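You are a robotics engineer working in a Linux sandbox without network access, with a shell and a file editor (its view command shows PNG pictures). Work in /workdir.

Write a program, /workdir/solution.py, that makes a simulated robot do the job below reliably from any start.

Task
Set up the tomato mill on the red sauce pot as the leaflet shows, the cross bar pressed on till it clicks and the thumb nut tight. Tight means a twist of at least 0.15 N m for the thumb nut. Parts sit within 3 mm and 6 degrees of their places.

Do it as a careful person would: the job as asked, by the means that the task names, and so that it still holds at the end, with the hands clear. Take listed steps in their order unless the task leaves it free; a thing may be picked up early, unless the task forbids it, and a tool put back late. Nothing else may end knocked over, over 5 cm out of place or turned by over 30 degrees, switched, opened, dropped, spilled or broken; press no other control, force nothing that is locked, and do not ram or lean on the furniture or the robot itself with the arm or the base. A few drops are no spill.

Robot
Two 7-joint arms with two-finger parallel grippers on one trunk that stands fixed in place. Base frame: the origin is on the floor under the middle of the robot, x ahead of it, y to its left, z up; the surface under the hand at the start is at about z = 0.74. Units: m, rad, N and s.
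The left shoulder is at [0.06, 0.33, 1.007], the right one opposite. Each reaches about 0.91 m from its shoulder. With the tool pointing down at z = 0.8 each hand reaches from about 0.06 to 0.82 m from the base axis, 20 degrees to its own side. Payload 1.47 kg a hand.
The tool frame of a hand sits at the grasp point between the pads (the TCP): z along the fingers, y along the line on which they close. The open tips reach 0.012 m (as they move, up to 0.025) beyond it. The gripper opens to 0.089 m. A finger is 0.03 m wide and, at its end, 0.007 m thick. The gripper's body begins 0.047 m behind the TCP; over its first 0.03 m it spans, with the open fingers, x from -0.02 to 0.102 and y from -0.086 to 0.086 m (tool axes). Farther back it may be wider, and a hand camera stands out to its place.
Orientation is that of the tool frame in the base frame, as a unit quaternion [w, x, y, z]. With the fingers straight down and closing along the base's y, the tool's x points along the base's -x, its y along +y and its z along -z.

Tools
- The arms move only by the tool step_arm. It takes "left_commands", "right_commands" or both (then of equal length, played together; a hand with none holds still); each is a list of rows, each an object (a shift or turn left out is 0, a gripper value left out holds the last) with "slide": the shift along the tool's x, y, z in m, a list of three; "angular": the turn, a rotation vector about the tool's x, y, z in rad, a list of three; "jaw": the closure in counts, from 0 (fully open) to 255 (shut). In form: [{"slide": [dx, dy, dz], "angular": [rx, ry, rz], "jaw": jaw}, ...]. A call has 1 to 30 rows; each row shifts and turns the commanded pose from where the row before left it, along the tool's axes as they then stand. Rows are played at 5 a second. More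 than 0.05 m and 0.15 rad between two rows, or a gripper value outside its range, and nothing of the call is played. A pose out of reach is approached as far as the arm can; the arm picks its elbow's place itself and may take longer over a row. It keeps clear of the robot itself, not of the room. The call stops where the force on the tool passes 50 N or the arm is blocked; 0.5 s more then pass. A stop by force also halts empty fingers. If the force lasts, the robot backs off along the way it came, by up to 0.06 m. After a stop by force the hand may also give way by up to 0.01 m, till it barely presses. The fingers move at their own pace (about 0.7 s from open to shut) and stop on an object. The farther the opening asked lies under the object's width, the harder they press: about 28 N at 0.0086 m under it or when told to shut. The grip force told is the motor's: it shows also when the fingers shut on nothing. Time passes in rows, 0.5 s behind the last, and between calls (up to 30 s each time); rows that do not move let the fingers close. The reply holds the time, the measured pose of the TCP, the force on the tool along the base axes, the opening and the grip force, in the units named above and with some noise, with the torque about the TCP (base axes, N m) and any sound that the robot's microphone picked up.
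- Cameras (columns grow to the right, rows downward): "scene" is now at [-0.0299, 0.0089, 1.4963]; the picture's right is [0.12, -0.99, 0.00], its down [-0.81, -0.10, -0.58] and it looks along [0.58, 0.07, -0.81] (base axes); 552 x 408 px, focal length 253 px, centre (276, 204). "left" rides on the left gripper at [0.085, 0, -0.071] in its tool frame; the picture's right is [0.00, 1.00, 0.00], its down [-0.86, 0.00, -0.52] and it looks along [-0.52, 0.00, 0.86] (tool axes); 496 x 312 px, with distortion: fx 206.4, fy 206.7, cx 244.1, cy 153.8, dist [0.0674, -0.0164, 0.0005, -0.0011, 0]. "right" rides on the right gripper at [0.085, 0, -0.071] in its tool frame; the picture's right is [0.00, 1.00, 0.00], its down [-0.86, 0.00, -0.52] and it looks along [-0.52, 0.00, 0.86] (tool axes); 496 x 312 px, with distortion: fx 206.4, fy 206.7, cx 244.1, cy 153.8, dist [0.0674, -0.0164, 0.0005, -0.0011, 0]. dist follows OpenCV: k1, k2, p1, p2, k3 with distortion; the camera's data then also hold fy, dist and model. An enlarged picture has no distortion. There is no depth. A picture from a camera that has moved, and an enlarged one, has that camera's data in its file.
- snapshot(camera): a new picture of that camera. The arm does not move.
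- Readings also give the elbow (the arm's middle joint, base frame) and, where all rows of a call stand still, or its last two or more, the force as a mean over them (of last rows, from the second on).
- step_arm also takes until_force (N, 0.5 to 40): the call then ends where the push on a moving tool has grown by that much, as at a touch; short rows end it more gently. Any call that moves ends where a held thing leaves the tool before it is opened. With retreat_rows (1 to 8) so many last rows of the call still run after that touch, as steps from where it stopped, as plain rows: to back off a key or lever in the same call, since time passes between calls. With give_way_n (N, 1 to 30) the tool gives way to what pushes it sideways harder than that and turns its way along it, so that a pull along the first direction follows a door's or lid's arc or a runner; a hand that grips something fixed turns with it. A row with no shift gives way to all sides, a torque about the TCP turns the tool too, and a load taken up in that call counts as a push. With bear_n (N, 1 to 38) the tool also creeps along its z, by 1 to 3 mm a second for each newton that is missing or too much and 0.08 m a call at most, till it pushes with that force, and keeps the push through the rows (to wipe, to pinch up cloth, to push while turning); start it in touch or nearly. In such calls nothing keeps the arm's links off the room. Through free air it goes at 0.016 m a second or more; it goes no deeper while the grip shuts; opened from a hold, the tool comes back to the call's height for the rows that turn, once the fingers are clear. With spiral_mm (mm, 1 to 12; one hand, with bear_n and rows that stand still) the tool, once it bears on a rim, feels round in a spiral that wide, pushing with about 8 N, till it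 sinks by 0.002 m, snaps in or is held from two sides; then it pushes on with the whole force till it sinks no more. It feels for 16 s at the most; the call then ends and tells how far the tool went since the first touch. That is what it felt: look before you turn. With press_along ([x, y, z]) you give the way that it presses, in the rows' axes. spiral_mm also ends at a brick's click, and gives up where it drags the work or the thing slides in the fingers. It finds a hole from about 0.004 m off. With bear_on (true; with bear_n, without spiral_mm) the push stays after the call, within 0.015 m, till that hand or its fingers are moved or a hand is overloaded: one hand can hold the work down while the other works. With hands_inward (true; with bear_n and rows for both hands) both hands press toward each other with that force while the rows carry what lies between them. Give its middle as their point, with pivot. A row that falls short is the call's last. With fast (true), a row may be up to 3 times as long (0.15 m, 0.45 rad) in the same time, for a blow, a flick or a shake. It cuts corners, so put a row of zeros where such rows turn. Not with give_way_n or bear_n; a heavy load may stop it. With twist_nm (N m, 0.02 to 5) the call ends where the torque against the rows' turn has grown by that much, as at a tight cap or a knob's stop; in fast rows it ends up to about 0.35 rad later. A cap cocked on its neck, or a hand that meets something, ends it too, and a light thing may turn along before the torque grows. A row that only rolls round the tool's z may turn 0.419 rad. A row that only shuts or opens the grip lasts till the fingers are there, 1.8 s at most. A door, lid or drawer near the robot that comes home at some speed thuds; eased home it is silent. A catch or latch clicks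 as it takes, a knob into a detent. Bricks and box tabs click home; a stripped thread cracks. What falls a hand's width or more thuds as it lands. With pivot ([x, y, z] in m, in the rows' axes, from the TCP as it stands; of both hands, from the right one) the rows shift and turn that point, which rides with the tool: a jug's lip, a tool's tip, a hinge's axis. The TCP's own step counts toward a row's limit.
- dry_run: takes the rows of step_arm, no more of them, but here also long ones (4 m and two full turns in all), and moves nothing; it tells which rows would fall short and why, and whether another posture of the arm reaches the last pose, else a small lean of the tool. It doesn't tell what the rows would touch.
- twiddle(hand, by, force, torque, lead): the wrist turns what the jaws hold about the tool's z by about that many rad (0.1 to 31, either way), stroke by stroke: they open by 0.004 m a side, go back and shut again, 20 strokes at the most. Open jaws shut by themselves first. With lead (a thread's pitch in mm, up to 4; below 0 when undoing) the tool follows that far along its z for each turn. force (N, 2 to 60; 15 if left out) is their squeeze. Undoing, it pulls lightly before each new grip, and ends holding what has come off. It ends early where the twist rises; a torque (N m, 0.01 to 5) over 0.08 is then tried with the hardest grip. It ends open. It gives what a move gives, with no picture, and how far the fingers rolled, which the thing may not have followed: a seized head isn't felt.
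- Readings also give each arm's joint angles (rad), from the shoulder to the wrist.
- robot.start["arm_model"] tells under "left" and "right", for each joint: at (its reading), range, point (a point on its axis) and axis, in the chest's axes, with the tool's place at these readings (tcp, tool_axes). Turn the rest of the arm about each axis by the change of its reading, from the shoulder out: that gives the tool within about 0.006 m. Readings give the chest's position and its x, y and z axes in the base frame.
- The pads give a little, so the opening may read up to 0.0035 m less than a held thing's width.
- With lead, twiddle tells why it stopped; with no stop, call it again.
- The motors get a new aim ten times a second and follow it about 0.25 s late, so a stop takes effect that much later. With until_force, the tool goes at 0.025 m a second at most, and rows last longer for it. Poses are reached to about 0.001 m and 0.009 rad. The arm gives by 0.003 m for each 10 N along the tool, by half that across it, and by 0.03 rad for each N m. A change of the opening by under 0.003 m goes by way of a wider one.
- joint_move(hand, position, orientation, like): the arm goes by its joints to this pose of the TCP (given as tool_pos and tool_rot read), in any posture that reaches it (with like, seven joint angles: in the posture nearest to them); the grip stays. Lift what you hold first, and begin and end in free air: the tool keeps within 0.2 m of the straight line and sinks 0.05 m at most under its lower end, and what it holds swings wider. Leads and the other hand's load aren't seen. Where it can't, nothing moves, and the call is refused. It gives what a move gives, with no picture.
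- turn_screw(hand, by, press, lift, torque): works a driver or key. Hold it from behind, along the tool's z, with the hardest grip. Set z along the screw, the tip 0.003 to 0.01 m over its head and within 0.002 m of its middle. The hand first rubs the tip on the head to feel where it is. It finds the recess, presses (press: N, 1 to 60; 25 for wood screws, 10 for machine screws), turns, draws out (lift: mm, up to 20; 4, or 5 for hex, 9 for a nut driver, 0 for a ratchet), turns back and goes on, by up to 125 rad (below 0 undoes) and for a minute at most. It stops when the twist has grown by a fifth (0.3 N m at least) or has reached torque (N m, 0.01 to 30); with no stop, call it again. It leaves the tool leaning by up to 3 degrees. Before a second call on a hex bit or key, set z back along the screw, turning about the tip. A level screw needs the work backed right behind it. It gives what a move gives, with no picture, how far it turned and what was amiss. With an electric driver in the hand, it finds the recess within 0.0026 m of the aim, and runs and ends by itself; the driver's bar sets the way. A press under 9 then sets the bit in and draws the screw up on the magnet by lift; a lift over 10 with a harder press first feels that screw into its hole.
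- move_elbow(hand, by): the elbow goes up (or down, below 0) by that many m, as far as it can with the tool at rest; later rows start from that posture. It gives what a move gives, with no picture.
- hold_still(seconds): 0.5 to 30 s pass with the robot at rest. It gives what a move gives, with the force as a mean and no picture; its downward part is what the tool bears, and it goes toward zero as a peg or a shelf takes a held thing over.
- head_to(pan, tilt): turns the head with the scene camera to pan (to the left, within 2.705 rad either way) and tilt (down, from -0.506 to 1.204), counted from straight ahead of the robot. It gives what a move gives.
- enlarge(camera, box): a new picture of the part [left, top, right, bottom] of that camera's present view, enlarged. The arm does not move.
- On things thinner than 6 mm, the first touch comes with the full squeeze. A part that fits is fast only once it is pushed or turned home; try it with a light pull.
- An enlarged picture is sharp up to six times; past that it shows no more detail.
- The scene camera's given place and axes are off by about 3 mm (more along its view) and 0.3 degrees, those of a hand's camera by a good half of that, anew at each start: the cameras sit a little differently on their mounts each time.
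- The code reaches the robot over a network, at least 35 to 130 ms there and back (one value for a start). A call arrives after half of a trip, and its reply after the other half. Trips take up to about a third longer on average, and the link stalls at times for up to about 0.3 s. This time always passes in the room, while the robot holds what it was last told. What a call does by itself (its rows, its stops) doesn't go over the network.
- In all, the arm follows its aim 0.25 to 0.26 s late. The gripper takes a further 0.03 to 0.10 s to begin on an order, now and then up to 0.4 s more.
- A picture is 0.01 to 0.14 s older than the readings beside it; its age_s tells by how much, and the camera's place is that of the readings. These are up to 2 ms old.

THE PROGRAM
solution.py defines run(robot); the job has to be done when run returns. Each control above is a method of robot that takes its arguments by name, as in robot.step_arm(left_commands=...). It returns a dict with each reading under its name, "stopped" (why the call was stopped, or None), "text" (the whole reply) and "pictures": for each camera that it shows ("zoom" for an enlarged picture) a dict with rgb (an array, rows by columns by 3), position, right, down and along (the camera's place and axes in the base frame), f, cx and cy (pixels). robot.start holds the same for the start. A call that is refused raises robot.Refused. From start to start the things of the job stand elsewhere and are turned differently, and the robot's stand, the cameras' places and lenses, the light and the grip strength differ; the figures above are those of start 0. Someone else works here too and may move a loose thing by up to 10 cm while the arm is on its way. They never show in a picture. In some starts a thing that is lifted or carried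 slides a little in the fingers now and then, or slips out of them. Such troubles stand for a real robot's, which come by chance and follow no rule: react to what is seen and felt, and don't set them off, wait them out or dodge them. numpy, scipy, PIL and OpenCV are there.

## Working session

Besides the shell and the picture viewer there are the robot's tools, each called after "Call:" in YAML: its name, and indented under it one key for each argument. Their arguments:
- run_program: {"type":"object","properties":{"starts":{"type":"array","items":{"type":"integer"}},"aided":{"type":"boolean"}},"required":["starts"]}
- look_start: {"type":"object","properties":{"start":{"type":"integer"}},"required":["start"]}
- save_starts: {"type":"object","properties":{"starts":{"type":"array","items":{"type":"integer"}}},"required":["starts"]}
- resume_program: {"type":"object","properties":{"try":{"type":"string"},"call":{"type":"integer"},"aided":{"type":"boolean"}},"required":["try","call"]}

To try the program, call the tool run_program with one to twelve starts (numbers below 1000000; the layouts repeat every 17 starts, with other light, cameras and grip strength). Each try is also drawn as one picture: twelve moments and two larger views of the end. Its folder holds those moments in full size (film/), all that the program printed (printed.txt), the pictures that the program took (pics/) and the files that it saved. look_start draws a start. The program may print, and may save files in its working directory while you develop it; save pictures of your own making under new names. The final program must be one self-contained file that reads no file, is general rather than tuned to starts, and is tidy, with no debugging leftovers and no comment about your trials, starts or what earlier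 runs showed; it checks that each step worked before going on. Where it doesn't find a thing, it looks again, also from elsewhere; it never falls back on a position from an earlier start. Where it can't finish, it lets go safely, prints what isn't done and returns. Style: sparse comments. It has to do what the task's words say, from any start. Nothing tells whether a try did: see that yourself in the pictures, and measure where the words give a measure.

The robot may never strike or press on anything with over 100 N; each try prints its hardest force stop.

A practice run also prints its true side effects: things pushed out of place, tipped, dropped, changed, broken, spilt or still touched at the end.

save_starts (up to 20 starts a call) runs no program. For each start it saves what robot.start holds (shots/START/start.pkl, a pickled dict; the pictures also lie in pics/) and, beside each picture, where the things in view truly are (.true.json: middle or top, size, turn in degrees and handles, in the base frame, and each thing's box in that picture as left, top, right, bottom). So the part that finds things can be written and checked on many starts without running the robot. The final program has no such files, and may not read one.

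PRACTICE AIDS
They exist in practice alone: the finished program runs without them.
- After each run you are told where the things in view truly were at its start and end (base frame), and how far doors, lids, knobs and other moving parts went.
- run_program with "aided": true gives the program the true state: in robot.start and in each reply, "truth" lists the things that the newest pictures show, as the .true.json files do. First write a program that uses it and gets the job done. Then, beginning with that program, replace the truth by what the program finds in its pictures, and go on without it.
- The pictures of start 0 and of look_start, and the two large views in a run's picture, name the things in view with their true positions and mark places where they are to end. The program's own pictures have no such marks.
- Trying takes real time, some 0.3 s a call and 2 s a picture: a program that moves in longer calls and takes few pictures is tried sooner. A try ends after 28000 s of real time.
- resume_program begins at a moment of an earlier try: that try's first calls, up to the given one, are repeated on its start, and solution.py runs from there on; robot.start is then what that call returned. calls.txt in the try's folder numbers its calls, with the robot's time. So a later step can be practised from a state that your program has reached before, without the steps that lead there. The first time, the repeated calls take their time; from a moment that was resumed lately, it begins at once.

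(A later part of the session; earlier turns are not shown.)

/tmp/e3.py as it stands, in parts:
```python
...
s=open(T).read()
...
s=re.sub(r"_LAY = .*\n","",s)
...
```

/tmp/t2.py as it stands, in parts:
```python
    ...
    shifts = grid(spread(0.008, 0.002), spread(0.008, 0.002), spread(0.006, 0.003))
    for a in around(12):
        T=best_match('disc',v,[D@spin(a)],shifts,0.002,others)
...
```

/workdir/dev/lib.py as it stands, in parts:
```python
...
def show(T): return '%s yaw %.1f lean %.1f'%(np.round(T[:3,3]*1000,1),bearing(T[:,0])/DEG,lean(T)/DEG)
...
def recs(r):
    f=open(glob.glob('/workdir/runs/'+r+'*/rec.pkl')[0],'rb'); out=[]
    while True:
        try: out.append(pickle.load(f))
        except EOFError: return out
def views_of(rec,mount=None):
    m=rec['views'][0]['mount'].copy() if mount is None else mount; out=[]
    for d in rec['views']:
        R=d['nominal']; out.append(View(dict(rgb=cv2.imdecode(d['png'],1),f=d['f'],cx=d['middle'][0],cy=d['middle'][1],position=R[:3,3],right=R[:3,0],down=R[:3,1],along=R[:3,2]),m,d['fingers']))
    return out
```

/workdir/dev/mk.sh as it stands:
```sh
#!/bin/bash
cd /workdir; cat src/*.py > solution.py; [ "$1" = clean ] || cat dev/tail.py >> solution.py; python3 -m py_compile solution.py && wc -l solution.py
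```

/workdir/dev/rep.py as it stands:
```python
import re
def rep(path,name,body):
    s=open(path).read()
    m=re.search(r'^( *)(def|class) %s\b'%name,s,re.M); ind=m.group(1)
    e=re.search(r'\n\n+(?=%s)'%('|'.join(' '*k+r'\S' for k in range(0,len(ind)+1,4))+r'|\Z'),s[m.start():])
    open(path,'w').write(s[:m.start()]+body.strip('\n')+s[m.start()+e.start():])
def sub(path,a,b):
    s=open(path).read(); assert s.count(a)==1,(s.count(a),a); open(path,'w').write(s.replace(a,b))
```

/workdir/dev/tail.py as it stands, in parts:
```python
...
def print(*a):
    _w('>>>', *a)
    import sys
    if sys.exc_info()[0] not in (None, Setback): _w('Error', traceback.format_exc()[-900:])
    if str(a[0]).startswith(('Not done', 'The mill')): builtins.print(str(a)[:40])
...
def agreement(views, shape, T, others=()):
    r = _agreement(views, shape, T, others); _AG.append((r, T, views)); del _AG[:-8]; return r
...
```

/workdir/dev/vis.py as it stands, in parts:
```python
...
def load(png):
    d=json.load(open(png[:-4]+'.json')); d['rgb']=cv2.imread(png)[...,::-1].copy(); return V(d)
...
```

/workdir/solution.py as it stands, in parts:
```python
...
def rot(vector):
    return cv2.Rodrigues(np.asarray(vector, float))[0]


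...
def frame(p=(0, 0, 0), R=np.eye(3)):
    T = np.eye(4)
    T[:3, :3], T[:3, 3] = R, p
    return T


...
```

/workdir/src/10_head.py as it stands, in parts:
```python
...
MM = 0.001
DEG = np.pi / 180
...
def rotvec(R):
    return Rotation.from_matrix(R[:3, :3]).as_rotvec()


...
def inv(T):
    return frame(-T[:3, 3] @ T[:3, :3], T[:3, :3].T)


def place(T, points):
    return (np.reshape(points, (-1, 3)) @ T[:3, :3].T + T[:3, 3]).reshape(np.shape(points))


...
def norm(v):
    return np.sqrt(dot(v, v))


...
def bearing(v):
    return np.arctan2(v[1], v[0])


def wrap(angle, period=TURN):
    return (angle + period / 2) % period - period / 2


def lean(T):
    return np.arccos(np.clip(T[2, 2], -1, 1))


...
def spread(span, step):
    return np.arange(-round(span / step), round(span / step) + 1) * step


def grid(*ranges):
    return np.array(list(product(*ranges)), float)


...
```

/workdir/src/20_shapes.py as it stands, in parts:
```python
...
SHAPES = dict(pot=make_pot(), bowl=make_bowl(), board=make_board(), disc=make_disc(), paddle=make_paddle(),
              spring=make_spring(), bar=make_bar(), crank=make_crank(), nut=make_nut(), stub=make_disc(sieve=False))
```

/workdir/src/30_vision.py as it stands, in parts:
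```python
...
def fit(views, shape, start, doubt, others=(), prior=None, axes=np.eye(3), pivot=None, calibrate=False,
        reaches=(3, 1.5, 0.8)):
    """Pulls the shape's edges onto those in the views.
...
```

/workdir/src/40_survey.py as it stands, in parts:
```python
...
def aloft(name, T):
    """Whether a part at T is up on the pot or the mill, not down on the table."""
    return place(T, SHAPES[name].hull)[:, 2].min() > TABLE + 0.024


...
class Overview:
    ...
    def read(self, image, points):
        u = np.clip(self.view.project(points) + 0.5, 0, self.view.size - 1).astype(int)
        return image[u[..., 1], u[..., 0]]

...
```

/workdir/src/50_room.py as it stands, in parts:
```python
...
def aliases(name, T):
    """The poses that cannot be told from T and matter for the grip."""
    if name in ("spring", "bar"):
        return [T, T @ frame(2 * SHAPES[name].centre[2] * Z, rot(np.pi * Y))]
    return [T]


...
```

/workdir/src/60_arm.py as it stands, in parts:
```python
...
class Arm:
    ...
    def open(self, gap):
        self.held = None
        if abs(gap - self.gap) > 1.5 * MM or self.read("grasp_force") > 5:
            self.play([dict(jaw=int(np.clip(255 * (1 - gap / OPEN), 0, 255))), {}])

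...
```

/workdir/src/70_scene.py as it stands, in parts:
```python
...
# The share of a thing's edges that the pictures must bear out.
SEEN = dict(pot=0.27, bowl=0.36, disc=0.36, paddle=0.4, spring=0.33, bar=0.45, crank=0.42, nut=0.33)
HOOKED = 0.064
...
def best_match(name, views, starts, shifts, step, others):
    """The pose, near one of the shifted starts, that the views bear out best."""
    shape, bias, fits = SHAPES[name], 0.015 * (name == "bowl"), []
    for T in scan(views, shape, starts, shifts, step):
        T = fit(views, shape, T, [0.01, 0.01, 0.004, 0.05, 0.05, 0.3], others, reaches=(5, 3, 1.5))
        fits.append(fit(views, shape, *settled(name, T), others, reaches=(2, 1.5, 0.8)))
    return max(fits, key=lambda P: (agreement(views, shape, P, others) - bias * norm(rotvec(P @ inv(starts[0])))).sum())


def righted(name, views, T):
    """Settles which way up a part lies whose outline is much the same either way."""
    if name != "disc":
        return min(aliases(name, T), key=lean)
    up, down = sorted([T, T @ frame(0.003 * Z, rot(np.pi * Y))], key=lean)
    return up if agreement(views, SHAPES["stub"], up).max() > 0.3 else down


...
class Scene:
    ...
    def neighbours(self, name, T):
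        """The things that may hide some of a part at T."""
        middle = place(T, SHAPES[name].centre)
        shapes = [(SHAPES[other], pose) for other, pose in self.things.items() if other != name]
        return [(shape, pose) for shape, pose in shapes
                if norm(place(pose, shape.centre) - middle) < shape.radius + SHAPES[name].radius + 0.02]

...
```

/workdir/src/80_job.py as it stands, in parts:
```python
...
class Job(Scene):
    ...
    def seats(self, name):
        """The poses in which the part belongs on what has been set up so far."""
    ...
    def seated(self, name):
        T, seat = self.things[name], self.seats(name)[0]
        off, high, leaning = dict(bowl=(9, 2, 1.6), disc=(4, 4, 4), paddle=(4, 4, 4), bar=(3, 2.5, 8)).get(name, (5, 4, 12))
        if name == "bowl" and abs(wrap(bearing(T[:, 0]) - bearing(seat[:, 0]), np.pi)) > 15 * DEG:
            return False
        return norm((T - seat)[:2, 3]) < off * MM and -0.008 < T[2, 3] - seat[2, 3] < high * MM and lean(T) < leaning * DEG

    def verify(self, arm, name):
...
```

```bash
cd /workdir; grep -v '^    #' runs/047_start320/log.txt | awk '/install spring/{f=1} f' | grep -v -E 'NONE|HOLDS|back_off' | cut -c1-150 | sed -n 10,42p;  for k in 322 323 324; do echo == $k; grep -v '^    #' runs/047_start$k/log.txt | awk '/DROP spring/{f=1} f' | grep -E 'MATCH.*spring|RUMMAGE.*spring|GRASP' | cut -c1-130 | head -14; done
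```

```text
318 -- insert call 186
356 MATCH#36 spring ok [0.51 0.56] (548.7,95.1,852.9) y12.8 l3.7 ERR(0.1,1.0,-1.7) dy0.0 tilt0 cpu0 
356 MATCH#37 paddle ok [0.64 0.66] (548.4,94.5,810.9) y12.8 l0.1 ERR(0.5,0.6,-0.1) dy0.8 tilt0 cpu1 
356 MATCH#38 bowl ok [0.79 0.83] (547.8,94.8,804.2) y-179.7 l0.6 ERR(0.8,1.4,-0.2) dy0.3 tilt0 cpu1 
356 >>> setback: ALARM spring
360 -- install spring call 232
365 MATCH#39 bowl ok [0.59 0.71] (547.5,94.5,804.2) y-179.7 l0.2 ERR(0.5,1.3,0.1) dy0.3 tilt0 cpu3 
373 MATCH#40 paddle ok [0.62 0.52] (548.6,94.7,810.7) y12.1 l0.3 ERR(0.4,0.5,-0.4) dy0.1 tilt0 cpu1 
379 RUMMAGE#41 spring 729 [0.61 0.48] (549.8,95.0,885.9) y-54.6 l159.9 ERR(-3.5,2.0,-1.9) dy0.0 tilt0 cpu22
379 MATCH#42 spring ok [0.53 0.48] (549.8,95.2,886.3) y-54.0 l159.4 ERR(-3.7,1.9,-1.5) dy0.0 tilt0 cpu1 
379 PLAN spring  tilt 6 pitch 15 yaw 161 gap 31 q [ 0.68  0.74  0.    0.97  0.08  1.48 -2.14] cpu0
414 GRASP#43 spring ok [0.62 0.47 0.51] (539.4,99.5,855.2) y123.2 l19.8 ERR(-3.5,2.4,-1.2) dy0.0 tilt0 gap 17.1
419 HAND#44 spring ok [0.37, 0.37, 0.36, 0.44] d [ 0.   0.3 -0.8] [-0.1 -0.1 -0. ] (513.3,98.4,954.8) y123.2 l19.8 ERR(-4.6,2.3,-0.7) dy0.0 tilt2 cpu0
419 -- put_on spring call 253
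422 BASE#45 bowl ok [0.6] (547.6,94.1,804.4) y-179.5 l0.3 ERR(0.5,-0.1,0.3) dy0.5 tilt0 gap 17.1
422 HAND#46 spring ok [0.31, 0.21, 0.28, 0.23] d [-0.1 -0.2 -0.2] [0. 0. 0.] (546.7,95.5,957.3) y162.3 l0.1 ERR(-6.4,0.5,2.1) dy0.0 tilt22 cpu0
426 HAND#47 spring ok [0.35, 0.33, 0.35, 0.31] d [-0.2  0.1 -0.8] [ 0.1 -0.2 -0. ] (548.2,94.5,935.5) y162.1 l0.1 ERR(-4.0,-1.5,3.3) dy0.0 tilt22 cpu0
428 -- insert call 261
469 MATCH#48 spring FAIL [0.34 0.11] (544.5,90.2,845.6) y164.5 l5.7 ERR(-42.3,3.3,37.8) dy0.0 tilt90 cpu0 
469 >>> setback: the spring is not where it was expected
471 -- install spring call 309
480 MATCH#49 bowl ok [0.69 0.57] (547.7,94.9,804.3) y-179.7 l0.7 ERR(0.6,1.5,-0.2) dy0.3 tilt0 cpu3 
490 MATCH#50 paddle ok [0.72 0.58] (546.6,93.6,810.8) y9.4 l0.1 ERR(0.5,0.6,-0.2) dy0.4 tilt0 cpu1 
500 RUMMAGE#51 spring 729 [0.09 0.1 ] (557.5,78.0,887.3) y5.8 l107.7 ERR(-24.2,4.6,62.6) dy0.0 tilt90 cpu22
500 MATCH#52 spring FAIL [0.11 0.1 ] (554.1,79.5,887.2) y29.8 l107.0 ERR(-27.0,5.8,62.9) dy0.0 tilt90 cpu1 
500 >>> the spring is not where it was expected: looking further
526 SIGHT#53 spring [] cpu0
539 RUMMAGE#54 spring 5638 [0.3  0.21 0.37] (572.9,91.2,818.8) y78.7 l89.1 ERR(1.1,-0.6,3.5) dy0.0 tilt90 cpu37
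580 RUMMAGE#55 spring 729 [0.48 0.53 0.28] (572.0,90.3,820.5) y-97.6 l91.4 ERR(0.5,0.1,4.7) dy0.0 tilt90 cpu18
580 MATCH#56 spring ok [0.47 0.55 0.27] (572.0,90.3,820.6) y-97.8 l91.4 ERR(0.5,0.0,4.8) dy0.0 tilt90 cpu1 [-1.1  0.4  1.5 -1.8 -3.  -0. ]
610 RUMMAGE#57 paddle 729 [0.4  0.46] (546.5,93.8,811.4) y9.4 l0.3 ERR(0.9,0.8,0.3) dy0.4 tilt0 cpu23
610 MATCH#58 paddle ok [0.4  0.46] (546.7,93.8,811.2) y9.5 l0.2 ERR(0.9,0.7,0.2) dy0.5 tilt0 cpu0 
610 PLAN paddle makeshift tilt 0 pitch 0 yaw -160 gap 24 q [ 0.71  0.65  0.    1.1   0.    1.39 -2.78] cpu0
== 322
302 RUMMAGE#31 spring 5767 [0.42 0.52 0.43] (517.1,9.6,858.1) y125.9 l154.0 ERR(-0.8,0.6,3.8) dy0.0 tilt27 cpu39
341 RUMMAGE#32 spring 729 [0.67 0.57 0.65] (517.1,9.5,857.1) y-84.6 l153.3 ERR(-0.6,0.5,1.0) dy0.0 tilt27 cpu29
341 MATCH#33 spring ok [0.61 0.51 0.74] (517.3,9.6,856.8) y125.7 l153.1 ERR(-0.3,0.8,2.6) dy0.0 tilt27 cpu1 [ 1.1 -0.3 -2.6 -2.7  
415 GRASP#36 paddle ok [0.56 0.46 0.59] (533.6,79.0,811.5) y29.0 l0.2 ERR(0.4,-0.9,0.5) dy0.0 tilt0 gap 10.2
446 RUMMAGE#37 spring 729 [0.16 0.18 0.44] (527.3,52.3,834.6) y26.2 l65.2 ERR(3.3,-9.5,17.4) dy0.0 tilt180 cpu31
446 MATCH#38 spring FAIL [0.16 0.18 0.44] (527.3,52.4,834.5) y26.5 l65.6 ERR(3.4,-9.4,17.3) dy0.0 tilt180 cpu1 [ 1.1 -0.3 -2.6 -2.
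496 RUMMAGE#40 spring 4612 [0.31 0.16 0.17] (503.3,89.6,816.8) y-16.4 l71.6 ERR(-19.5,55.7,-1.5) dy0.0 tilt180 cpu35
537 RUMMAGE#41 spring 729 [0.18 0.16 0.14] (487.9,86.5,822.8) y-104.8 l53.5 ERR(-29.4,42.5,6.7) dy0.0 tilt180 cpu21
537 MATCH#42 spring FAIL [0.18 0.15 0.13] (487.5,86.5,823.1) y-104.7 l54.2 ERR(-29.7,42.5,6.8) dy0.0 tilt180 cpu1 [ 1.1 -0.3 -2.6 
585 GRASP#45 paddle ok [0.84 0.49 0.78] (350.6,-78.5,740.2) y44.7 l0.3 ERR(-0.5,-0.1,0.1) dy0.7 tilt0 gap 10.1
853 GRASP#56 paddle ok [0.5  0.76 0.74] (498.1,-175.9,739.5) y-10.9 l0.1 ERR(0.1,-0.8,-0.5) dy0.1 tilt0 gap 9.9
== 323
340 RUMMAGE#36 spring 5588 [0.48 0.45 0.42] (529.6,57.2,841.7) y158.5 l93.7 ERR(0.2,0.6,2.7) dy0.0 tilt92 cpu37
383 RUMMAGE#37 spring 729 [0.38 0.39 0.58] (529.3,56.9,841.3) y-15.1 l92.6 ERR(0.1,0.2,2.7) dy0.0 tilt92 cpu28
383 MATCH#38 spring ok [0.37 0.38 0.58] (529.3,56.9,841.3) y-18.7 l92.5 ERR(0.1,0.3,2.8) dy0.0 tilt92 cpu1 [ 1.  -1.2 -4.8 -2.3 -0
458 GRASP#41 paddle ok [0.65 0.46 0.64] (590.5,64.9,810.4) y-126.3 l0.3 ERR(0.7,-0.4,-0.7) dy0.7 tilt0 gap 10.1
510 RUMMAGE#44 spring 729 [0.18 0.24 0.11] (552.3,39.5,835.2) y-143.0 l126.4 ERR(-18.7,-30.6,-1.5) dy0.0 tilt90 cpu25
510 MATCH#45 spring FAIL [0.18 0.24 0.1 ] (552.9,39.9,834.1) y-144.9 l126.4 ERR(-18.5,-30.4,-2.3) dy0.0 tilt90 cpu1 [ 1.  -1.2 -4.
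553 RUMMAGE#47 spring 5589 [0.17 0.09 0.19] (539.8,37.5,830.2) y-71.6 l108.3 ERR(-11.2,-37.2,1.8) dy0.0 tilt90 cpu28
594 RUMMAGE#48 spring 729 [0.19 0.16 0.15] (567.3,52.7,811.5) y-77.4 l58.2 ERR(-9.9,-36.5,-5.8) dy0.0 tilt90 cpu18
594 MATCH#49 spring FAIL [0.2  0.15 0.15] (567.2,52.9,811.4) y-76.7 l58.4 ERR(-9.9,-36.4,-5.9) dy0.0 tilt90 cpu1 [ 1.  -1.2 -4.8 -
637 RUMMAGE#52 spring 5589 [0.23 0.09 0.23] (555.1,42.8,813.7) y51.2 l42.9 ERR(1.1,-36.3,-2.5) dy0.0 tilt90 cpu25
671 RUMMAGE#53 spring 729 [0.13 0.14 0.18] (553.0,56.5,824.5) y28.1 l100.2 ERR(-9.9,-41.7,0.0) dy0.0 tilt90 cpu21
671 MATCH#54 spring FAIL [0.19 0.09 0.17] (552.1,60.0,823.1) y9.4 l105.4 ERR(-10.8,-37.8,-4.1) dy0.0 tilt90 cpu1 [ 1.  -1.2 -4.8 -
== 324
436 RUMMAGE#40 spring 5694 [0.52 0.48 0.43] (593.1,111.4,825.6) y-128.7 l89.8 ERR(-0.1,0.9,0.4) dy0.0 tilt87 cpu39
476 RUMMAGE#41 spring 729 [0.64 0.47 0.49] (592.4,109.9,831.3) y-127.5 l93.8 ERR(-0.7,-0.5,4.9) dy0.0 tilt87 cpu30
476 MATCH#42 spring ok [0.68 0.46 0.46] (592.2,109.8,827.2) y-128.5 l94.0 ERR(-0.9,-0.7,0.7) dy0.0 tilt87 cpu1 [ 0.9 -0.2  3.3 -2.
549 GRASP#45 paddle ok [0.39 0.7  0.61] (592.3,51.0,810.6) y-25.2 l0.2 ERR(0.5,-0.1,-0.4) dy-0.2 tilt0 gap 9.8
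580 RUMMAGE#46 spring 729 [0.17 0.13 0.15] (594.0,89.3,818.7) y167.6 l54.3 ERR(153.9,158.5,66.5) dy0.0 tilt87 cpu19
580 MATCH#47 spring FAIL [0.17 0.11 0.18] (594.1,89.9,817.7) y166.7 l54.6 ERR(153.8,158.8,65.5) dy0.0 tilt87 cpu1 [ 0.9 -0.2  3.3 
617 MATCH#49 spring ok [0.49 0.42] (443.1,-63.5,757.5) y29.3 l94.0 ERR(0.3,-0.8,1.1) dy0.0 tilt87 cpu1 
634 GRASP#51 paddle ok [0.68 0.72 0.59] (421.6,-118.2,740.3) y-44.5 l0.2 ERR(-0.1,-0.1,0.3) dy0.5 tilt0 gap 9.9
673 MATCH#57 spring FAIL [0.11 0.01] (424.9,-109.5,754.8) y6.6 l2.0 ERR(-205.5,-195.5,-62.6) dy0.0 tilt87 cpu1 
693 RUMMAGE#59 spring 5684 [0.53 0.49 0.37] (624.4,100.8,829.7) y-161.6 l91.9 ERR(0.8,-0.5,3.5) dy0.0 tilt87 cpu28
735 RUMMAGE#60 spring 729 [0.69 0.38 0.53] (637.6,69.1,828.5) y23.0 l86.6 ERR(1.1,-1.6,3.3) dy0.0 tilt87 cpu21
735 MATCH#61 spring ok [0.69 0.38 0.53] (637.5,69.1,828.5) y22.9 l86.4 ERR(1.1,-1.6,3.4) dy0.0 tilt87 cpu1 [ 0.9 -0.2  3.3 -2.9  1
803 GRASP#64 paddle ok [0.65 0.54 0.57] (590.8,52.0,811.0) y-56.6 l0.3 ERR(0.1,0.0,-0.0) dy-0.6 tilt0 gap 10.4
831 RUMMAGE#65 spring 729 [0.13 0.14 0.16] (602.3,75.3,815.0) y31.6 l69.0 ERR(162.7,147.5,62.0) dy0.0 tilt87 cpu21
```

```bash
cd /workdir; export OMP_NUM_THREADS=1 OPENBLAS_NUM_THREADS=1; python3 - <<'EOF'
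exec(open('dev/rep.py').read())
sub('src/80_job.py','''        off, high, leaning = dict(bowl=(9, 2, 1.6), disc=(4, 4, 4), paddle=(4, 4, 4), bar=(3, 2.5, 8)).get(name, (5, 4, 12))
        if name == "bowl" and abs(wrap(bearing(T[:, 0]) - bearing(seat[:, 0]), np.pi)) > 15 * DEG:
            return False
        return norm((T - seat)[:2, 3]) < off * MM and -0.008 < T[2, 3] - seat[2, 3] < high * MM and lean(T) < leaning * DEG
''','''        if name == "spring":
            # Its coils hardly show how it leans, but only round the shaft can its middle be there.
            return norm(place(T - seat, SHAPES[name].centre) + 0.003 * Z) < 0.009
        if name == "bowl" and abs(wrap(bearing(T[:, 0]) - bearing(seat[:, 0]), np.pi)) > 15 * DEG:
            return False
        off, high, leaning = dict(bowl=(9, 2, 1.6), disc=(4, 4, 4), paddle=(4, 4, 4), bar=(3, 2.5, 8)).get(name, (5, 4, 12))
        return norm((T - seat)[:2, 3]) < off * MM and -0.008 < T[2, 3] - seat[2, 3] < high * MM and lean(T) < leaning * DEG
''')
sub('src/70_scene.py','''    return max(fits, key=lambda P: (agreement(views, shape, P, others) - bias * norm(rotvec(P @ inv(starts[0])))).sum())
''','''    witnesses = [shape] + [SHAPES["stub"]] * (name == "disc")
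    return max(fits, key=lambda P: sum((agreement(views, witness, P, others) - bias * norm(rotvec(P @ inv(starts[0])))).sum()
                                       for witness in witnesses))
''')
sub('src/70_scene.py','disc=0.36, paddle','disc=0.3, paddle')
EOF
cat > /tmp/t8.py <<'EOF'
exec(open('/workdir/dev/lib.py').read())
runs=[p.split('/')[-2] for p in sorted(glob.glob('/workdir/runs/04[01467]_start*/rec.pkl'))]
class J(Job):
    def __init__(s): pass
shifts = grid(spread(0.008, 0.002), spread(0.008, 0.002), spread(0.006, 0.003))
D=[];S=[];O={}
for r in runs[int(sys.argv[1])::2]:
    for i,rec in enumerate(recs(r)):
        if rec['kind']!='match': continue
        n,T=rec['name'],rec['T']; tr=rec['truth'].get(n)
        if n=='pot' or n in rec['fitted'] or not aloft(n,T) or not tr: continue
        j=J(); j.things=dict(rec['things']); j.fitted=rec['fitted']
        zs=dict(bowl=.852,disc=.819,paddle=.871,spring=.871,bar=.892,crank=.9285,nut=.934)
        if abs(tr['centre'][2]-zs[n])>0.0025 or tr['tilt']>12: continue
        if n=='disc' and rec['nstarts']==1:
            v=views_of(rec); j.things[n]=rec['guess']; P=best_match(n,v,[rec['guess']],shifts,0.002,j.neighbours(n,T))
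            D.append([norm(T[:2,3]-tr['centre'][:2])*1000,(T[2,3]-.808)*1000,lean(T)/DEG,norm(P[:2,3]-tr['centre'][:2])*1000,(P[2,3]-.808)*1000,lean(P)/DEG]); T=P
        T=min(aliases(n,T),key=lean); j.things[n]=T; seat=j.seats(n)[0]
        m=norm(place(T - seat, SHAPES[n].centre) + 0.003 * Z) if n=='spring' else norm((T-seat)[:2,3])
        O.setdefault(n,[]).append([m*1000,(T-seat)[2,3]*1000,lean(T)/DEG,j.seated(n)])
pickle.dump((D,O),open('/tmp/t3_%s.pkl'%sys.argv[1],'wb'))
EOF
python3 /tmp/t8.py 0 & python3 /tmp/t8.py 1; wait; python3 - <<'EOF'
import pickle,numpy as np
np.set_printoptions(precision=2,suppress=True)
a,b=[pickle.load(open('/tmp/t3_%d.pkl'%i,'rb')) for i in (0,1)]
x=np.array(a[0]+b[0]); print('disc old xy,z,lean / new',len(x)); print(np.percentile(x,[0,10,50,90,100],axis=0).T)
for n in a[1]:
    x=np.array(a[1][n]+b[1][n]); print(n,len(x),'unseated',int((x[:,3]==0).sum()),'off',np.percentile(x[:,0],[50,90,100]),'z',np.percentile(x[:,1],[0,50,100]),'lean',np.percentile(x[:,2],[50,90,100]))
EOF
```

```text
disc old xy,z,lean / new 47
[[ 0.12  0.35  0.72  1.24  1.77]
 [-0.23  0.06  0.61  2.32  4.71]
 [ 0.15  0.32  1.02  2.17  3.06]
 [ 0.12  0.35  0.72  1.24  1.77]
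 [-0.23  0.06  0.61  2.32  4.71]
 [ 0.15  0.32  1.02  2.17  3.06]]
bowl 57 unseated 0 off [1.36 2.67 5.47] z [-1.05 -0.51  0.95] lean [0.17 0.43 0.64]
disc 56 unseated 3 off [0.91 1.51 2.37] z [-0.32  0.53  4.62] lean [1.06 2.61 3.34]
paddle 61 unseated 0 off [0.73 1.24 2.4 ] z [-3.99 -0.81  0.87] lean [0.14 0.31 0.51]
spring 46 unseated 1 off [ 2.06  4.46 63.23] z [-37.15  -4.33   0.32] lean [ 1.44  3.64 84.06]
bar 45 unseated 1 off [0.95 1.84 2.53] z [-6.49 -0.37  0.65] lean [ 0.63  2.52 10.38]
crank 38 unseated 0 off [0.77 2.21 3.42] z [-2.98  0.26  2.42] lean [6.15 6.97 7.7 ]
nut 36 unseated 0 off [0.92 1.41 2.1 ] z [-1.24 -0.02  1.2 ] lean [1.96 3.03 3.45]
```

```bash
cd /workdir; export OMP_NUM_THREADS=1 OPENBLAS_NUM_THREADS=1; python3 - <<'EOF'
exec(open('dev/rep.py').read())
sub('src/70_scene.py','''    witnesses = [shape] + [SHAPES["stub"]] * (name == "disc")
    return max(fits, key=lambda P: sum((agreement(views, witness, P, others) - bias * norm(rotvec(P @ inv(starts[0])))).sum()
                                       for witness in witnesses))
''','''    return max(fits, key=lambda P: (agreement(views, shape, P, others) - bias * norm(rotvec(P @ inv(starts[0])))).sum())
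''')
EOF
cat > /tmp/t9.py <<'EOF'
exec(open('/workdir/dev/lib.py').read())
runs=[p.split('/')[-2] for p in sorted(glob.glob('/workdir/runs/04[01467]_start*/rec.pkl'))]
D=[]
for r in runs[int(sys.argv[1])::2]:
    for i,rec in enumerate(recs(r)):
        if rec['kind']!='match': continue
        n,T=rec['name'],rec['T']; tr=rec['truth'].get(n)
        if n=='bar' and tr and abs(tr['centre'][2]-.892)<.003 and n not in rec['fitted'] and 3.5*DEG<lean(min(aliases(n,T),key=lean)): print(r,i,rec['nstarts'],show(T),'slope %.1f'%(T[2,0]/DEG),tr['tilt'],agreement(views_of(rec),SHAPES[n],T))
        if n!='disc' or n in rec['fitted'] or not aloft(n,T) or not tr or abs(tr['centre'][2]-.819)>0.0025 or tr['tilt']>12: continue
        v=views_of(rec); P=fit(v,SHAPES['stub'],T,[.003,.003,.005,.003,.003,.003],reaches=(4,3,1.5,.8))
        e=lambda P:[norm(place(P,.012*Z)[:2]-tr['centre'][:2])*1000,(P[2,3]-.808)*1000]
        D.append(e(T)+e(P))
pickle.dump(D,open('/tmp/t3_%s.pkl'%sys.argv[1],'wb'))
EOF
python3 /tmp/t9.py 0 & python3 /tmp/t9.py 1; wait; python3 - <<'EOF'
import pickle,numpy as np
np.set_printoptions(precision=2,suppress=True)
a,b=[pickle.load(open('/tmp/t3_%d.pkl'%i,'rb')) for i in (0,1)]
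x=np.array(a+b); print('disc rim xy,z / stub xy,z',len(x)); print(np.percentile(x,[0,10,50,90,100],axis=0).T)
EOF
```

```text
044_start266 45 13 [551.1  35.3 881.8] yaw 93.7 lean 10.4 slope 0.1 0 [0.762  0.4857]
040_start241 44 13 [599.2  53.3 886.3] yaw 88.0 lean 7.8 slope -0.7 0 [0.5965 0.5104]
047_start320 92 4 [548.7  94.3 888. ] yaw 90.4 lean 3.6 slope 0.2 0 [0.8207 0.5321]
disc rim xy,z / stub xy,z 56
[[ 0.06  0.32  0.74  1.36  1.98]
 [-0.23  0.09  0.72  2.61  4.71]
 [ 0.08  0.28  0.67  1.07  1.53]
 [-1.58 -0.93 -0.12  1.04  1.89]]
```

```bash
cd /workdir; python3 - <<'EOF'
exec(open('dev/rep.py').read())
sub('src/70_scene.py','''    """Settles which way up a part lies whose outline is much the same either way."""
    if name != "disc":
        return min(aliases(name, T), key=lean)
    up, down = sorted([T, T @ frame(0.003 * Z, rot(np.pi * Y))], key=lean)
''','''    """Settles which way up a part lies. The disc goes by its stub, as its rim merges with the bowl's ledge."""
    if name != "disc":
        return min(aliases(name, T), key=lean)
    up, down = sorted([T, T @ frame(0.003 * Z, rot(np.pi * Y))], key=lean)
    if aloft(name, T):
        up = fit(views, SHAPES["stub"], up, [0.003, 0.003, 0.005, 0.003, 0.003, 0.003], reaches=(4, 3, 1.5, 0.8))
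''')
sub('src/80_job.py','bar=(3, 2.5, 8))','bar=(4, 2.5, 20))')
EOF
dev/mk.sh clean; awk 'length>130' solution.py | wc -l; cp solution.py /tmp/sol_final2.py; md5sum solution.py; export OMP_NUM_THREADS=1 OPENBLAS_NUM_THREADS=1; sed -i "s/for a in around(12):/for a in around(12)[:2]:/; s/print(' at seat'.*/print(show(T),'->',show(righted('disc',v,T)),agreement(v,SHAPES['disc'],T,others),looks_right('disc',v,T))/" /tmp/t2.py; ls runs/045_start305/pics 2>/dev/null | wc -l
```

```text
2043 solution.py
0
8640280e51506a1aa9accf281b529fab  solution.py
0
```

Call:
run_program:
  starts: [329,330,331,332,333,334,335,336,337,338,339,340]
  aided: false

```text
start 329: the program ran to its end; ended at 796 s after 459 calls; force stops 0; side effects: none; picture: runs/048_start329/film.png
truly, at the start (base frame, m): sauce pot middle [0.554, -0.029, 0.79], turned -1.0 degrees; mill bowl middle [0.503, 0.296, 0.788], turned -123.0 degrees; sieve disc middle [0.489, -0.217, 0.751], turned -33.0 degrees; mill paddle middle [0.625, -0.427, 0.8], turned -166.0 degrees; coil spring middle [0.676, -0.145, 0.757], turned 6.0 degrees; mill crank middle [0.476, -0.414, 0.765], turned -113.0 degrees; cross bar middle [0.537, -0.542, 0.744], turned 179.0 degrees; thumb nut middle [0.286, -0.394, 0.75], turned 163.0 degrees; drying board middle [0.649, -0.289, 0.754], turned -96.0 degrees
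truly, at the end (base frame, m): sauce pot middle [0.554, -0.029, 0.79], turned -1.0 degrees; mill bowl middle [0.502, -0.03, 0.852], turned 90.0 degrees; sieve disc middle [0.555, -0.032, 0.819], turned -5.0 degrees; mill paddle middle [0.554, -0.031, 0.871], turned 134.0 degrees; coil spring middle [0.554, -0.031, 0.871], turned -110.0 degrees; mill crank middle [0.522, -0.004, 0.93], turned 140.0 degrees; cross bar middle [0.555, -0.031, 0.892], turned -91.0 degrees; thumb nut middle [0.554, -0.03, 0.928], turned 9.0 degrees
setback: the bar slipped out of the hand
The mill is set up.

start 330: the program ran to its end; ended at 1414 s after 931 calls; force stops 1, the hardest at 50 N; side effects: none; picture: runs/048_start330/film.png
truly, at the start (base frame, m): sauce pot middle [0.571, 0.041, 0.79], turned -4.0 degrees; mill bowl middle [0.661, 0.352, 0.788], turned -50.0 degrees; sieve disc middle [0.367, -0.194, 0.751], turned 66.0 degrees; mill paddle middle [0.344, -0.374, 0.801], turned -60.0 degrees; coil spring middle [0.528, -0.086, 0.757], turned -158.0 degrees; mill crank middle [0.697, -0.436, 0.765], turned 138.0 degrees; cross bar middle [0.487, -0.386, 0.744], turned 10.0 degrees; thumb nut middle [0.805, -0.044, 0.75], turned -125.0 degrees; drying board middle [0.685, -0.235, 0.754], turned -90.0 degrees
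truly, at the end (base frame, m): sauce pot middle [0.571, 0.041, 0.79], turned -4.0 degrees; mill bowl middle [0.575, -0.298, 0.788], turned 160.0 degrees; sieve disc middle [0.595, -0.249, 0.755], turned 111.0 degrees; mill paddle middle [0.594, -0.249, 0.807], turned 47.0 degrees; coil spring middle [0.594, -0.249, 0.807], turned -26.0 degrees; mill crank middle [0.564, -0.281, 0.863], turned -133.0 degrees; cross bar middle [0.593, -0.249, 0.828], turned 160.0 degrees; thumb nut middle [0.593, -0.25, 0.87], turned -82.0 degrees
setback: the crank slipped out of the hand
the crank is not where it was expected: looking further
setback: the nut does not go into its place
setback: the right arm did not get where it was sent
the bowl is not where it was expected: looking further
the bowl is not where it was expected: looking further
the bowl is not where it was expected: looking further
setback: the bowl is nowhere to be seen
the bowl is not where it was expected: looking further
the bowl is not where it was expected: looking further
the bowl is not where it was expected: looking further
the bowl is not where it was expected: looking further
setback: the bowl is nowhere to be seen
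the bowl is not where it was expected: looking further
the bowl is not where it was expected: looking further
the bowl is not where it was expected: looking further
the bowl is not where it was expected: looking further
the bowl is not where it was expected: looking further
setback: the bowl is nowhere to be seen
the bowl is not where it was expected: looking further
the bowl is not where it was expected: looking further
the bowl is not where it was expected: looking further
setback: the bowl is nowhere to be seen
the bowl is not where it was expected: looking further
the bowl is not where it was expected: looking further
the bowl is not where it was expected: looking further
the bowl is not where it was expected: looking further
setback: the bowl is nowhere to be seen
the bowl is not where it was expected: looking further
the bowl is not where it was expected: looking further
the bowl is not where it was expected: looking further
the bowl is not where it was expected: looking further
setback: the bowl is nowhere to be seen
the bowl is not where it was expected: looking further
the bowl is not where it was expected: looking further
the bowl is not where it was expected: looking further
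setback: the bowl is nowhere to be seen
the bowl is not where it was expected: looking further
the bowl is not where it was expected: looking further
the bowl is not where it was expected: looking further
the bowl is not where it was expected: looking further
setback: the bowl is nowhere to be seen
the bowl is not where it was expected: looking further
the bowl is not where it was expected: looking further
the bowl is not where it was expected: looking further
setback: the bowl is nowhere to be seen
Not done: fit the nut, tighten the nut, centre the mill

start 331: the program ran to its end; ended at 763 s after 428 calls; force stops 0; side effects: none; picture: runs/048_start331/film.png
truly, at the start (base frame, m): sauce pot middle [0.56, 0.08, 0.79], turned 0.0 degrees; mill bowl middle [0.568, 0.362, 0.788], turned 107.0 degrees; sieve disc middle [0.321, -0.035, 0.751], turned 87.0 degrees; mill paddle middle [0.714, -0.102, 0.8], turned -87.0 degrees; coil spring middle [0.585, -0.319, 0.748], turned 6.0 degrees; mill crank middle [0.376, -0.43, 0.765], turned 156.0 degrees; cross bar middle [0.527, -0.352, 0.744], turned 1.0 degrees; thumb nut middle [0.331, -0.206, 0.75], turned -146.0 degrees; drying board middle [0.619, -0.193, 0.754], turned -95.0 degrees
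truly, at the end (base frame, m): sauce pot middle [0.56, 0.08, 0.79], turned 0.0 degrees; mill bowl middle [0.508, 0.079, 0.852], turned 90.0 degrees; sieve disc middle [0.561, 0.079, 0.819], turned 126.0 degrees; mill paddle middle [0.56, 0.08, 0.871], turned -137.0 degrees; coil spring middle [0.561, 0.08, 0.871], turned -62.0 degrees; mill crank middle [0.528, 0.107, 0.93], turned 139.0 degrees; cross bar middle [0.561, 0.079, 0.892], turned 90.0 degrees; thumb nut middle [0.56, 0.08, 0.928], turned 54.0 degrees
The mill is set up.

start 332: the program ran to its end; ended at 799 s after 453 calls; force stops 0; side effects: none; picture: runs/048_start332/film.png
truly, at the start (base frame, m): sauce pot middle [0.686, -0.107, 0.79], turned -5.0 degrees; mill bowl middle [0.691, 0.161, 0.788], turned -84.0 degrees; sieve disc middle [0.564, -0.305, 0.751], turned -16.0 degrees; mill paddle middle [0.724, -0.577, 0.8], turned 94.0 degrees; coil spring middle [0.546, -0.56, 0.757], turned -168.0 degrees; mill crank middle [0.61, -0.458, 0.765], turned -108.0 degrees; cross bar middle [0.579, -0.619, 0.744], turned -9.0 degrees
truly, at the end (base frame, m): sauce pot middle [0.686, -0.107, 0.79], turned -5.0 degrees; mill bowl middle [0.634, -0.104, 0.852], turned 85.0 degrees; sieve disc middle [0.687, -0.109, 0.819], turned 36.0 degrees; mill paddle middle [0.686, -0.108, 0.871], turned -49.0 degrees; coil spring middle [0.685, -0.108, 0.871], turned 58.0 degrees; mill crank middle [0.655, -0.08, 0.93], turned 138.0 degrees; cross bar middle [0.687, -0.109, 0.892], turned 85.0 degrees; thumb nut middle [0.685, -0.108, 0.928], turned -12.0 degrees
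The mill is set up.

start 333: the program ran to its end; ended at 762 s after 438 calls; force stops 0; side effects: none; picture: runs/048_start333/film.png
truly, at the start (base frame, m): sauce pot middle [0.459, 0.029, 0.79], turned -171.0 degrees; mill bowl middle [0.608, 0.337, 0.788], turned -67.0 degrees; sieve disc middle [0.368, -0.165, 0.751], turned 103.0 degrees; mill paddle middle [0.731, -0.277, 0.801], turned -147.0 degrees; coil spring middle [0.527, -0.545, 0.757], turned 64.0 degrees; mill crank middle [0.411, -0.334, 0.765], turned -161.0 degrees; cross bar middle [0.359, -0.451, 0.744], turned 171.0 degrees; thumb nut middle [0.497, -0.255, 0.75], turned -174.0 degrees; drying board middle [0.635, -0.258, 0.754], turned -71.0 degrees
truly, at the end (base frame, m): sauce pot middle [0.459, 0.029, 0.79], turned -171.0 degrees; mill bowl middle [0.407, 0.021, 0.852], turned 99.0 degrees; sieve disc middle [0.461, 0.029, 0.819], turned 163.0 degrees; mill paddle middle [0.459, 0.03, 0.872], turned 132.0 degrees; coil spring middle [0.46, 0.03, 0.871], turned -13.0 degrees; mill crank middle [0.427, 0.058, 0.93], turned 139.0 degrees; cross bar middle [0.459, 0.029, 0.892], turned -81.0 degrees; thumb nut middle [0.458, 0.031, 0.928], turned -34.0 degrees
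setback: the hand did not get hold of the disc
the disc is not where it was expected: looking further
The mill is set up.

start 334: the program ran to its end; ended at 831 s after 489 calls; force stops 0; side effects: none; picture: runs/048_start334/film.png
truly, at the start (base frame, m): sauce pot middle [0.548, 0.032, 0.79], turned -176.0 degrees; mill bowl middle [0.615, 0.402, 0.788], turned 109.0 degrees; sieve disc middle [0.471, -0.175, 0.751], turned 63.0 degrees; mill paddle middle [0.773, -0.405, 0.8], turned -79.0 degrees; coil spring middle [0.703, -0.241, 0.748], turned 86.0 degrees; mill crank middle [0.474, -0.343, 0.765], turned 6.0 degrees; cross bar middle [0.558, -0.444, 0.744], turned 2.0 degrees; thumb nut middle [0.675, -0.303, 0.75], turned 163.0 degrees
truly, at the end (base frame, m): sauce pot middle [0.548, 0.032, 0.79], turned -176.0 degrees; mill bowl middle [0.496, 0.027, 0.852], turned 94.0 degrees; sieve disc middle [0.548, 0.032, 0.819], turned 67.0 degrees; mill paddle middle [0.547, 0.032, 0.871], turned 42.0 degrees; coil spring middle [0.547, 0.033, 0.871], turned 88.0 degrees; mill crank middle [0.516, 0.059, 0.931], turned 139.0 degrees; cross bar middle [0.548, 0.031, 0.892], turned 94.0 degrees; thumb nut middle [0.547, 0.032, 0.928], turned -173.0 degrees
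The mill is set up.

start 335: the program ran to its end; ended at 771 s after 426 calls; force stops 0; side effects: none; picture: runs/048_start335/film.png
truly, at the start (base frame, m): sauce pot middle [0.725, 0.113, 0.79], turned 180.0 degrees; mill bowl middle [0.557, 0.397, 0.788], turned -67.0 degrees; sieve disc middle [0.475, -0.065, 0.751], turned -133.0 degrees; mill paddle middle [0.814, -0.062, 0.801], turned -151.0 degrees; coil spring middle [0.698, -0.289, 0.748], turned -1.0 degrees; mill crank middle [0.505, -0.22, 0.765], turned 0.0 degrees; cross bar middle [0.646, -0.32, 0.744], turned -4.0 degrees; thumb nut middle [0.574, -0.38, 0.75], turned -8.0 degrees; drying board middle [0.744, -0.126, 0.754], turned -76.0 degrees
truly, at the end (base frame, m): sauce pot middle [0.575, 0.083, 0.79], turned 179.0 degrees; mill bowl middle [0.523, 0.083, 0.852], turned 89.0 degrees; sieve disc middle [0.575, 0.082, 0.819], turned -156.0 degrees; mill paddle middle [0.575, 0.082, 0.871], turned -50.0 degrees; coil spring middle [0.575, 0.082, 0.871], turned 55.0 degrees; mill crank middle [0.544, 0.111, 0.931], turned 137.0 degrees; cross bar middle [0.575, 0.082, 0.892], turned 89.0 degrees; thumb nut middle [0.574, 0.083, 0.928], turned 71.0 degrees
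The mill is set up.

start 336: the program ran to its end; ended at 541 s after 326 calls; force stops 0; side effects: none; picture: runs/048_start336/film.png
truly, at the start (base frame, m): sauce pot middle [0.65, -0.028, 0.79], turned -95.0 degrees; mill bowl middle [0.562, 0.317, 0.788], turned -136.0 degrees; sieve disc middle [0.359, -0.106, 0.751], turned -16.0 degrees; mill paddle middle [0.493, -0.52, 0.8], turned -80.0 degrees; coil spring middle [0.657, -0.312, 0.769], turned -106.0 degrees; mill crank middle [0.486, -0.255, 0.765], turned -158.0 degrees; cross bar middle [0.345, -0.396, 0.744], turned -9.0 degrees; thumb nut middle [0.478, -0.091, 0.75], turned -143.0 degrees; drying board middle [0.654, -0.313, 0.754], turned -123.0 degrees
truly, at the end (base frame, m): sauce pot middle [0.65, -0.028, 0.79], turned -95.0 degrees; mill bowl middle [0.656, 0.025, 0.852], turned -5.0 degrees; sieve disc middle [0.486, -0.186, 0.751], turned 104.0 degrees; mill paddle middle [0.493, -0.52, 0.8], turned -80.0 degrees; coil spring middle [0.657, -0.312, 0.769], turned -106.0 degrees; mill crank middle [0.49, -0.264, 0.765], turned -168.0 degrees; cross bar middle [0.345, -0.396, 0.744], turned -9.0 degrees; thumb nut middle [0.505, 0.06, 0.75], turned -163.0 degrees
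setback: the bowl slipped out of the hand
the bowl is not where it was expected: looking further
setback: the bowl slipped out of the hand
the bowl is not where it was expected: looking further
setback: the disc slipped out of the hand
the disc is not where it was expected: looking further
setback: the disc lies where the hand cannot get at it
setback: the disc lies where the hand cannot get at it
setback: the disc lies where the hand cannot get at it
setback: the disc lies where the hand cannot get at it
setback: the disc lies where the hand cannot get at it
setback: the disc lies where the hand cannot get at it
setback: the disc lies where the hand cannot get at it
setback: the disc lies where the hand cannot get at it
setback: the disc lies where the hand cannot get at it
Not done: fit the disc, fit the paddle, fit the spring, fit the bar, fit the crank, fit the nut, tighten the nut, centre the mill

start 337: the program ran to its end; ended at 796 s after 467 calls; force stops 0; side effects: none; picture: runs/048_start337/film.png
truly, at the start (base frame, m): sauce pot middle [0.548, 0.092, 0.79], turned 0.0 degrees; mill bowl middle [0.525, 0.388, 0.788], turned 72.0 degrees; sieve disc middle [0.392, -0.121, 0.751], turned 72.0 degrees; mill paddle middle [0.685, -0.115, 0.812], turned -2.0 degrees; coil spring middle [0.494, -0.165, 0.757], turned -54.0 degrees; mill crank middle [0.513, -0.272, 0.765], turned -10.0 degrees; cross bar middle [0.575, -0.398, 0.744], turned -164.0 degrees; thumb nut middle [0.829, -0.189, 0.75], turned -72.0 degrees; drying board middle [0.641, -0.191, 0.754], turned -90.0 degrees
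truly, at the end (base frame, m): sauce pot middle [0.548, 0.092, 0.79], turned 0.0 degrees; mill bowl middle [0.497, 0.091, 0.852], turned 90.0 degrees; sieve disc middle [0.55, 0.091, 0.819], turned -173.0 degrees; mill paddle middle [0.55, 0.092, 0.871], turned 130.0 degrees; coil spring middle [0.55, 0.092, 0.871], turned 84.0 degrees; mill crank middle [0.52, 0.12, 0.931], turned 137.0 degrees; cross bar middle [0.55, 0.091, 0.892], turned -90.0 degrees; thumb nut middle [0.55, 0.092, 0.928], turned -6.0 degrees
setback: the hand did not get hold of the disc
the disc is not where it was expected: looking further
The mill is set up.

start 338: the program ran to its end; ended at 1457 s after 633 calls; force stops 0; side effects: none; picture: runs/048_start338/film.png
truly, at the start (base frame, m): sauce pot middle [0.635, 0.008, 0.79], turned 4.0 degrees; mill bowl middle [0.495, 0.297, 0.788], turned -5.0 degrees; sieve disc middle [0.397, -0.293, 0.751], turned 76.0 degrees; mill paddle middle [0.716, -0.175, 0.801], turned 93.0 degrees; coil spring middle [0.666, -0.266, 0.769], turned -134.0 degrees; mill crank middle [0.372, -0.04, 0.765], turned -173.0 degrees; cross bar middle [0.64, -0.426, 0.744], turned -10.0 degrees; thumb nut middle [0.518, -0.525, 0.75], turned 156.0 degrees; drying board middle [0.63, -0.245, 0.754], turned -88.0 degrees
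truly, at the end (base frame, m): sauce pot middle [0.635, 0.008, 0.79], turned 4.0 degrees; mill bowl middle [0.582, 0.004, 0.852], turned 94.0 degrees; sieve disc middle [0.634, 0.009, 0.819], turned 114.0 degrees; mill paddle middle [0.798, -0.194, 0.795], turned 95.0 degrees; coil spring middle [0.665, -0.266, 0.769], turned -134.0 degrees; mill crank middle [0.372, -0.04, 0.765], turned -173.0 degrees; cross bar middle [0.64, -0.426, 0.744], turned -10.0 degrees; thumb nut middle [0.518, -0.525, 0.75], turned 156.0 degrees
paddle is not where it was expected: looking further
setback: the paddle is nowhere to be seen
the paddle is not where it was expected: looking further
the paddle is not where it was expected: looking further
the paddle is not where it was expected: looking further
the paddle is not where it was expected: looking further
the paddle is not where it was expected: looking further
setback: the paddle is nowhere to be seen
the paddle is not where it was expected: looking further
the paddle is not where it was expected: looking further
the paddle is not where it was expected: looking further
the paddle is not where it was expected: looking further
the paddle is not where it was expected: looking further
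setback: the paddle is nowhere to be seen
the paddle is not where it was expected: looking further
the paddle is not where it was expected: looking further
the paddle is not where it was expected: looking further
the paddle is not where it was expected: looking further
the paddle is not where it was expected: looking further
setback: the paddle is nowhere to be seen
the paddle is not where it was expected: looking further
the paddle is not where it was expected: looking further
the paddle is not where it was expected: looking further
the paddle is not where it was expected: looking further
the paddle is not where it was expected: looking further
setback: the paddle is nowhere to be seen
the paddle is not where it was expected: looking further
the paddle is not where it was expected: looking further
the paddle is not where it was expected: looking further
the paddle is not where it was expected: looking further
the paddle is not where it was expected: looking further
setback: the paddle is nowhere to be seen
the paddle is not where it was expected: looking further
the paddle is not where it was expected: looking further
the paddle is not where it was expected: looking further
the paddle is not where it was expected: looking further
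the paddle is not where it was expected: looking further
setback: the paddle is nowhere to be seen
the paddle is not where it was expected: looking further
the paddle is not where it was expected: looking further
the paddle is not where it was expected: looking further
the paddle is not where it was expected: looking further
the paddle is not where it was expected: looking further
setback: the paddle is nowhere to be seen
Not done: fit the paddle, fit the spring, fit the bar, fit the crank, fit the nut, tighten the nut, centre the mill

start 339: the program ran to its end; ended at 879 s after 555 calls; force stops 0; side effects: none; picture: runs/048_start339/film.png
truly, at the start (base frame, m): sauce pot middle [0.533, 0.078, 0.79], turned -4.0 degrees; mill bowl middle [0.533, 0.378, 0.788], turned -72.0 degrees; sieve disc middle [0.438, -0.149, 0.751], turned 51.0 degrees; mill paddle middle [0.714, -0.351, 0.801], turned -6.0 degrees; coil spring middle [0.495, -0.42, 0.765], turned 32.0 degrees; mill crank middle [0.411, -0.292, 0.765], turned -136.0 degrees; cross bar middle [0.436, -0.408, 0.744], turned -14.0 degrees; thumb nut middle [0.639, -0.481, 0.75], turned 21.0 degrees; drying board middle [0.654, -0.25, 0.754], turned -101.0 degrees; tomato mill leaflet middle [0.861, 0.075, 0.873], turned -90.0 degrees
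truly, at the end (base frame, m): sauce pot middle [0.533, 0.078, 0.79], turned -4.0 degrees; mill bowl middle [0.482, 0.081, 0.852], turned 86.0 degrees; sieve disc middle [0.536, 0.077, 0.819], turned 75.0 degrees; mill paddle middle [0.535, 0.078, 0.872], turned -46.0 degrees; coil spring middle [0.534, 0.078, 0.871], turned 40.0 degrees; mill crank middle [0.502, 0.106, 0.93], turned 140.0 degrees; cross bar middle [0.535, 0.078, 0.892], turned 86.0 degrees; thumb nut middle [0.533, 0.079, 0.928], turned -74.0 degrees
setback: the spring does not sit in its place
setback: the crank slipped out of the hand
the crank is not where it was expected: looking further
The mill is set up.

start 340: the program ran to its end; ended at 755 s after 428 calls; force stops 0; side effects: none; picture: runs/048_start340/film.png
truly, at the start (base frame, m): sauce pot middle [0.592, 0.064, 0.79], turned -6.0 degrees; mill bowl middle [0.451, 0.381, 0.788], turned 61.0 degrees; sieve disc middle [0.363, -0.13, 0.751], turned 104.0 degrees; mill paddle middle [0.557, -0.391, 0.8], turned 154.0 degrees; coil spring middle [0.693, -0.247, 0.757], turned 87.0 degrees; mill crank middle [0.332, -0.242, 0.765], turned -6.0 degrees; cross bar middle [0.402, -0.346, 0.744], turned 26.0 degrees; thumb nut middle [0.551, -0.226, 0.75], turned 13.0 degrees; drying board middle [0.635, -0.185, 0.754], turned -90.0 degrees
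truly, at the end (base frame, m): sauce pot middle [0.592, 0.064, 0.79], turned -6.0 degrees; mill bowl middle [0.54, 0.068, 0.852], turned 83.0 degrees; sieve disc middle [0.593, 0.063, 0.819], turned 60.0 degrees; mill paddle middle [0.592, 0.063, 0.871], turned -51.0 degrees; coil spring middle [0.591, 0.063, 0.871], turned -164.0 degrees; mill crank middle [0.561, 0.092, 0.93], turned 135.0 degrees; cross bar middle [0.592, 0.062, 0.892], turned 83.0 degrees; thumb nut middle [0.591, 0.063, 0.928], turned 46.0 degrees
the paddle is not where it was expected: looking further
The mill is set up.
```

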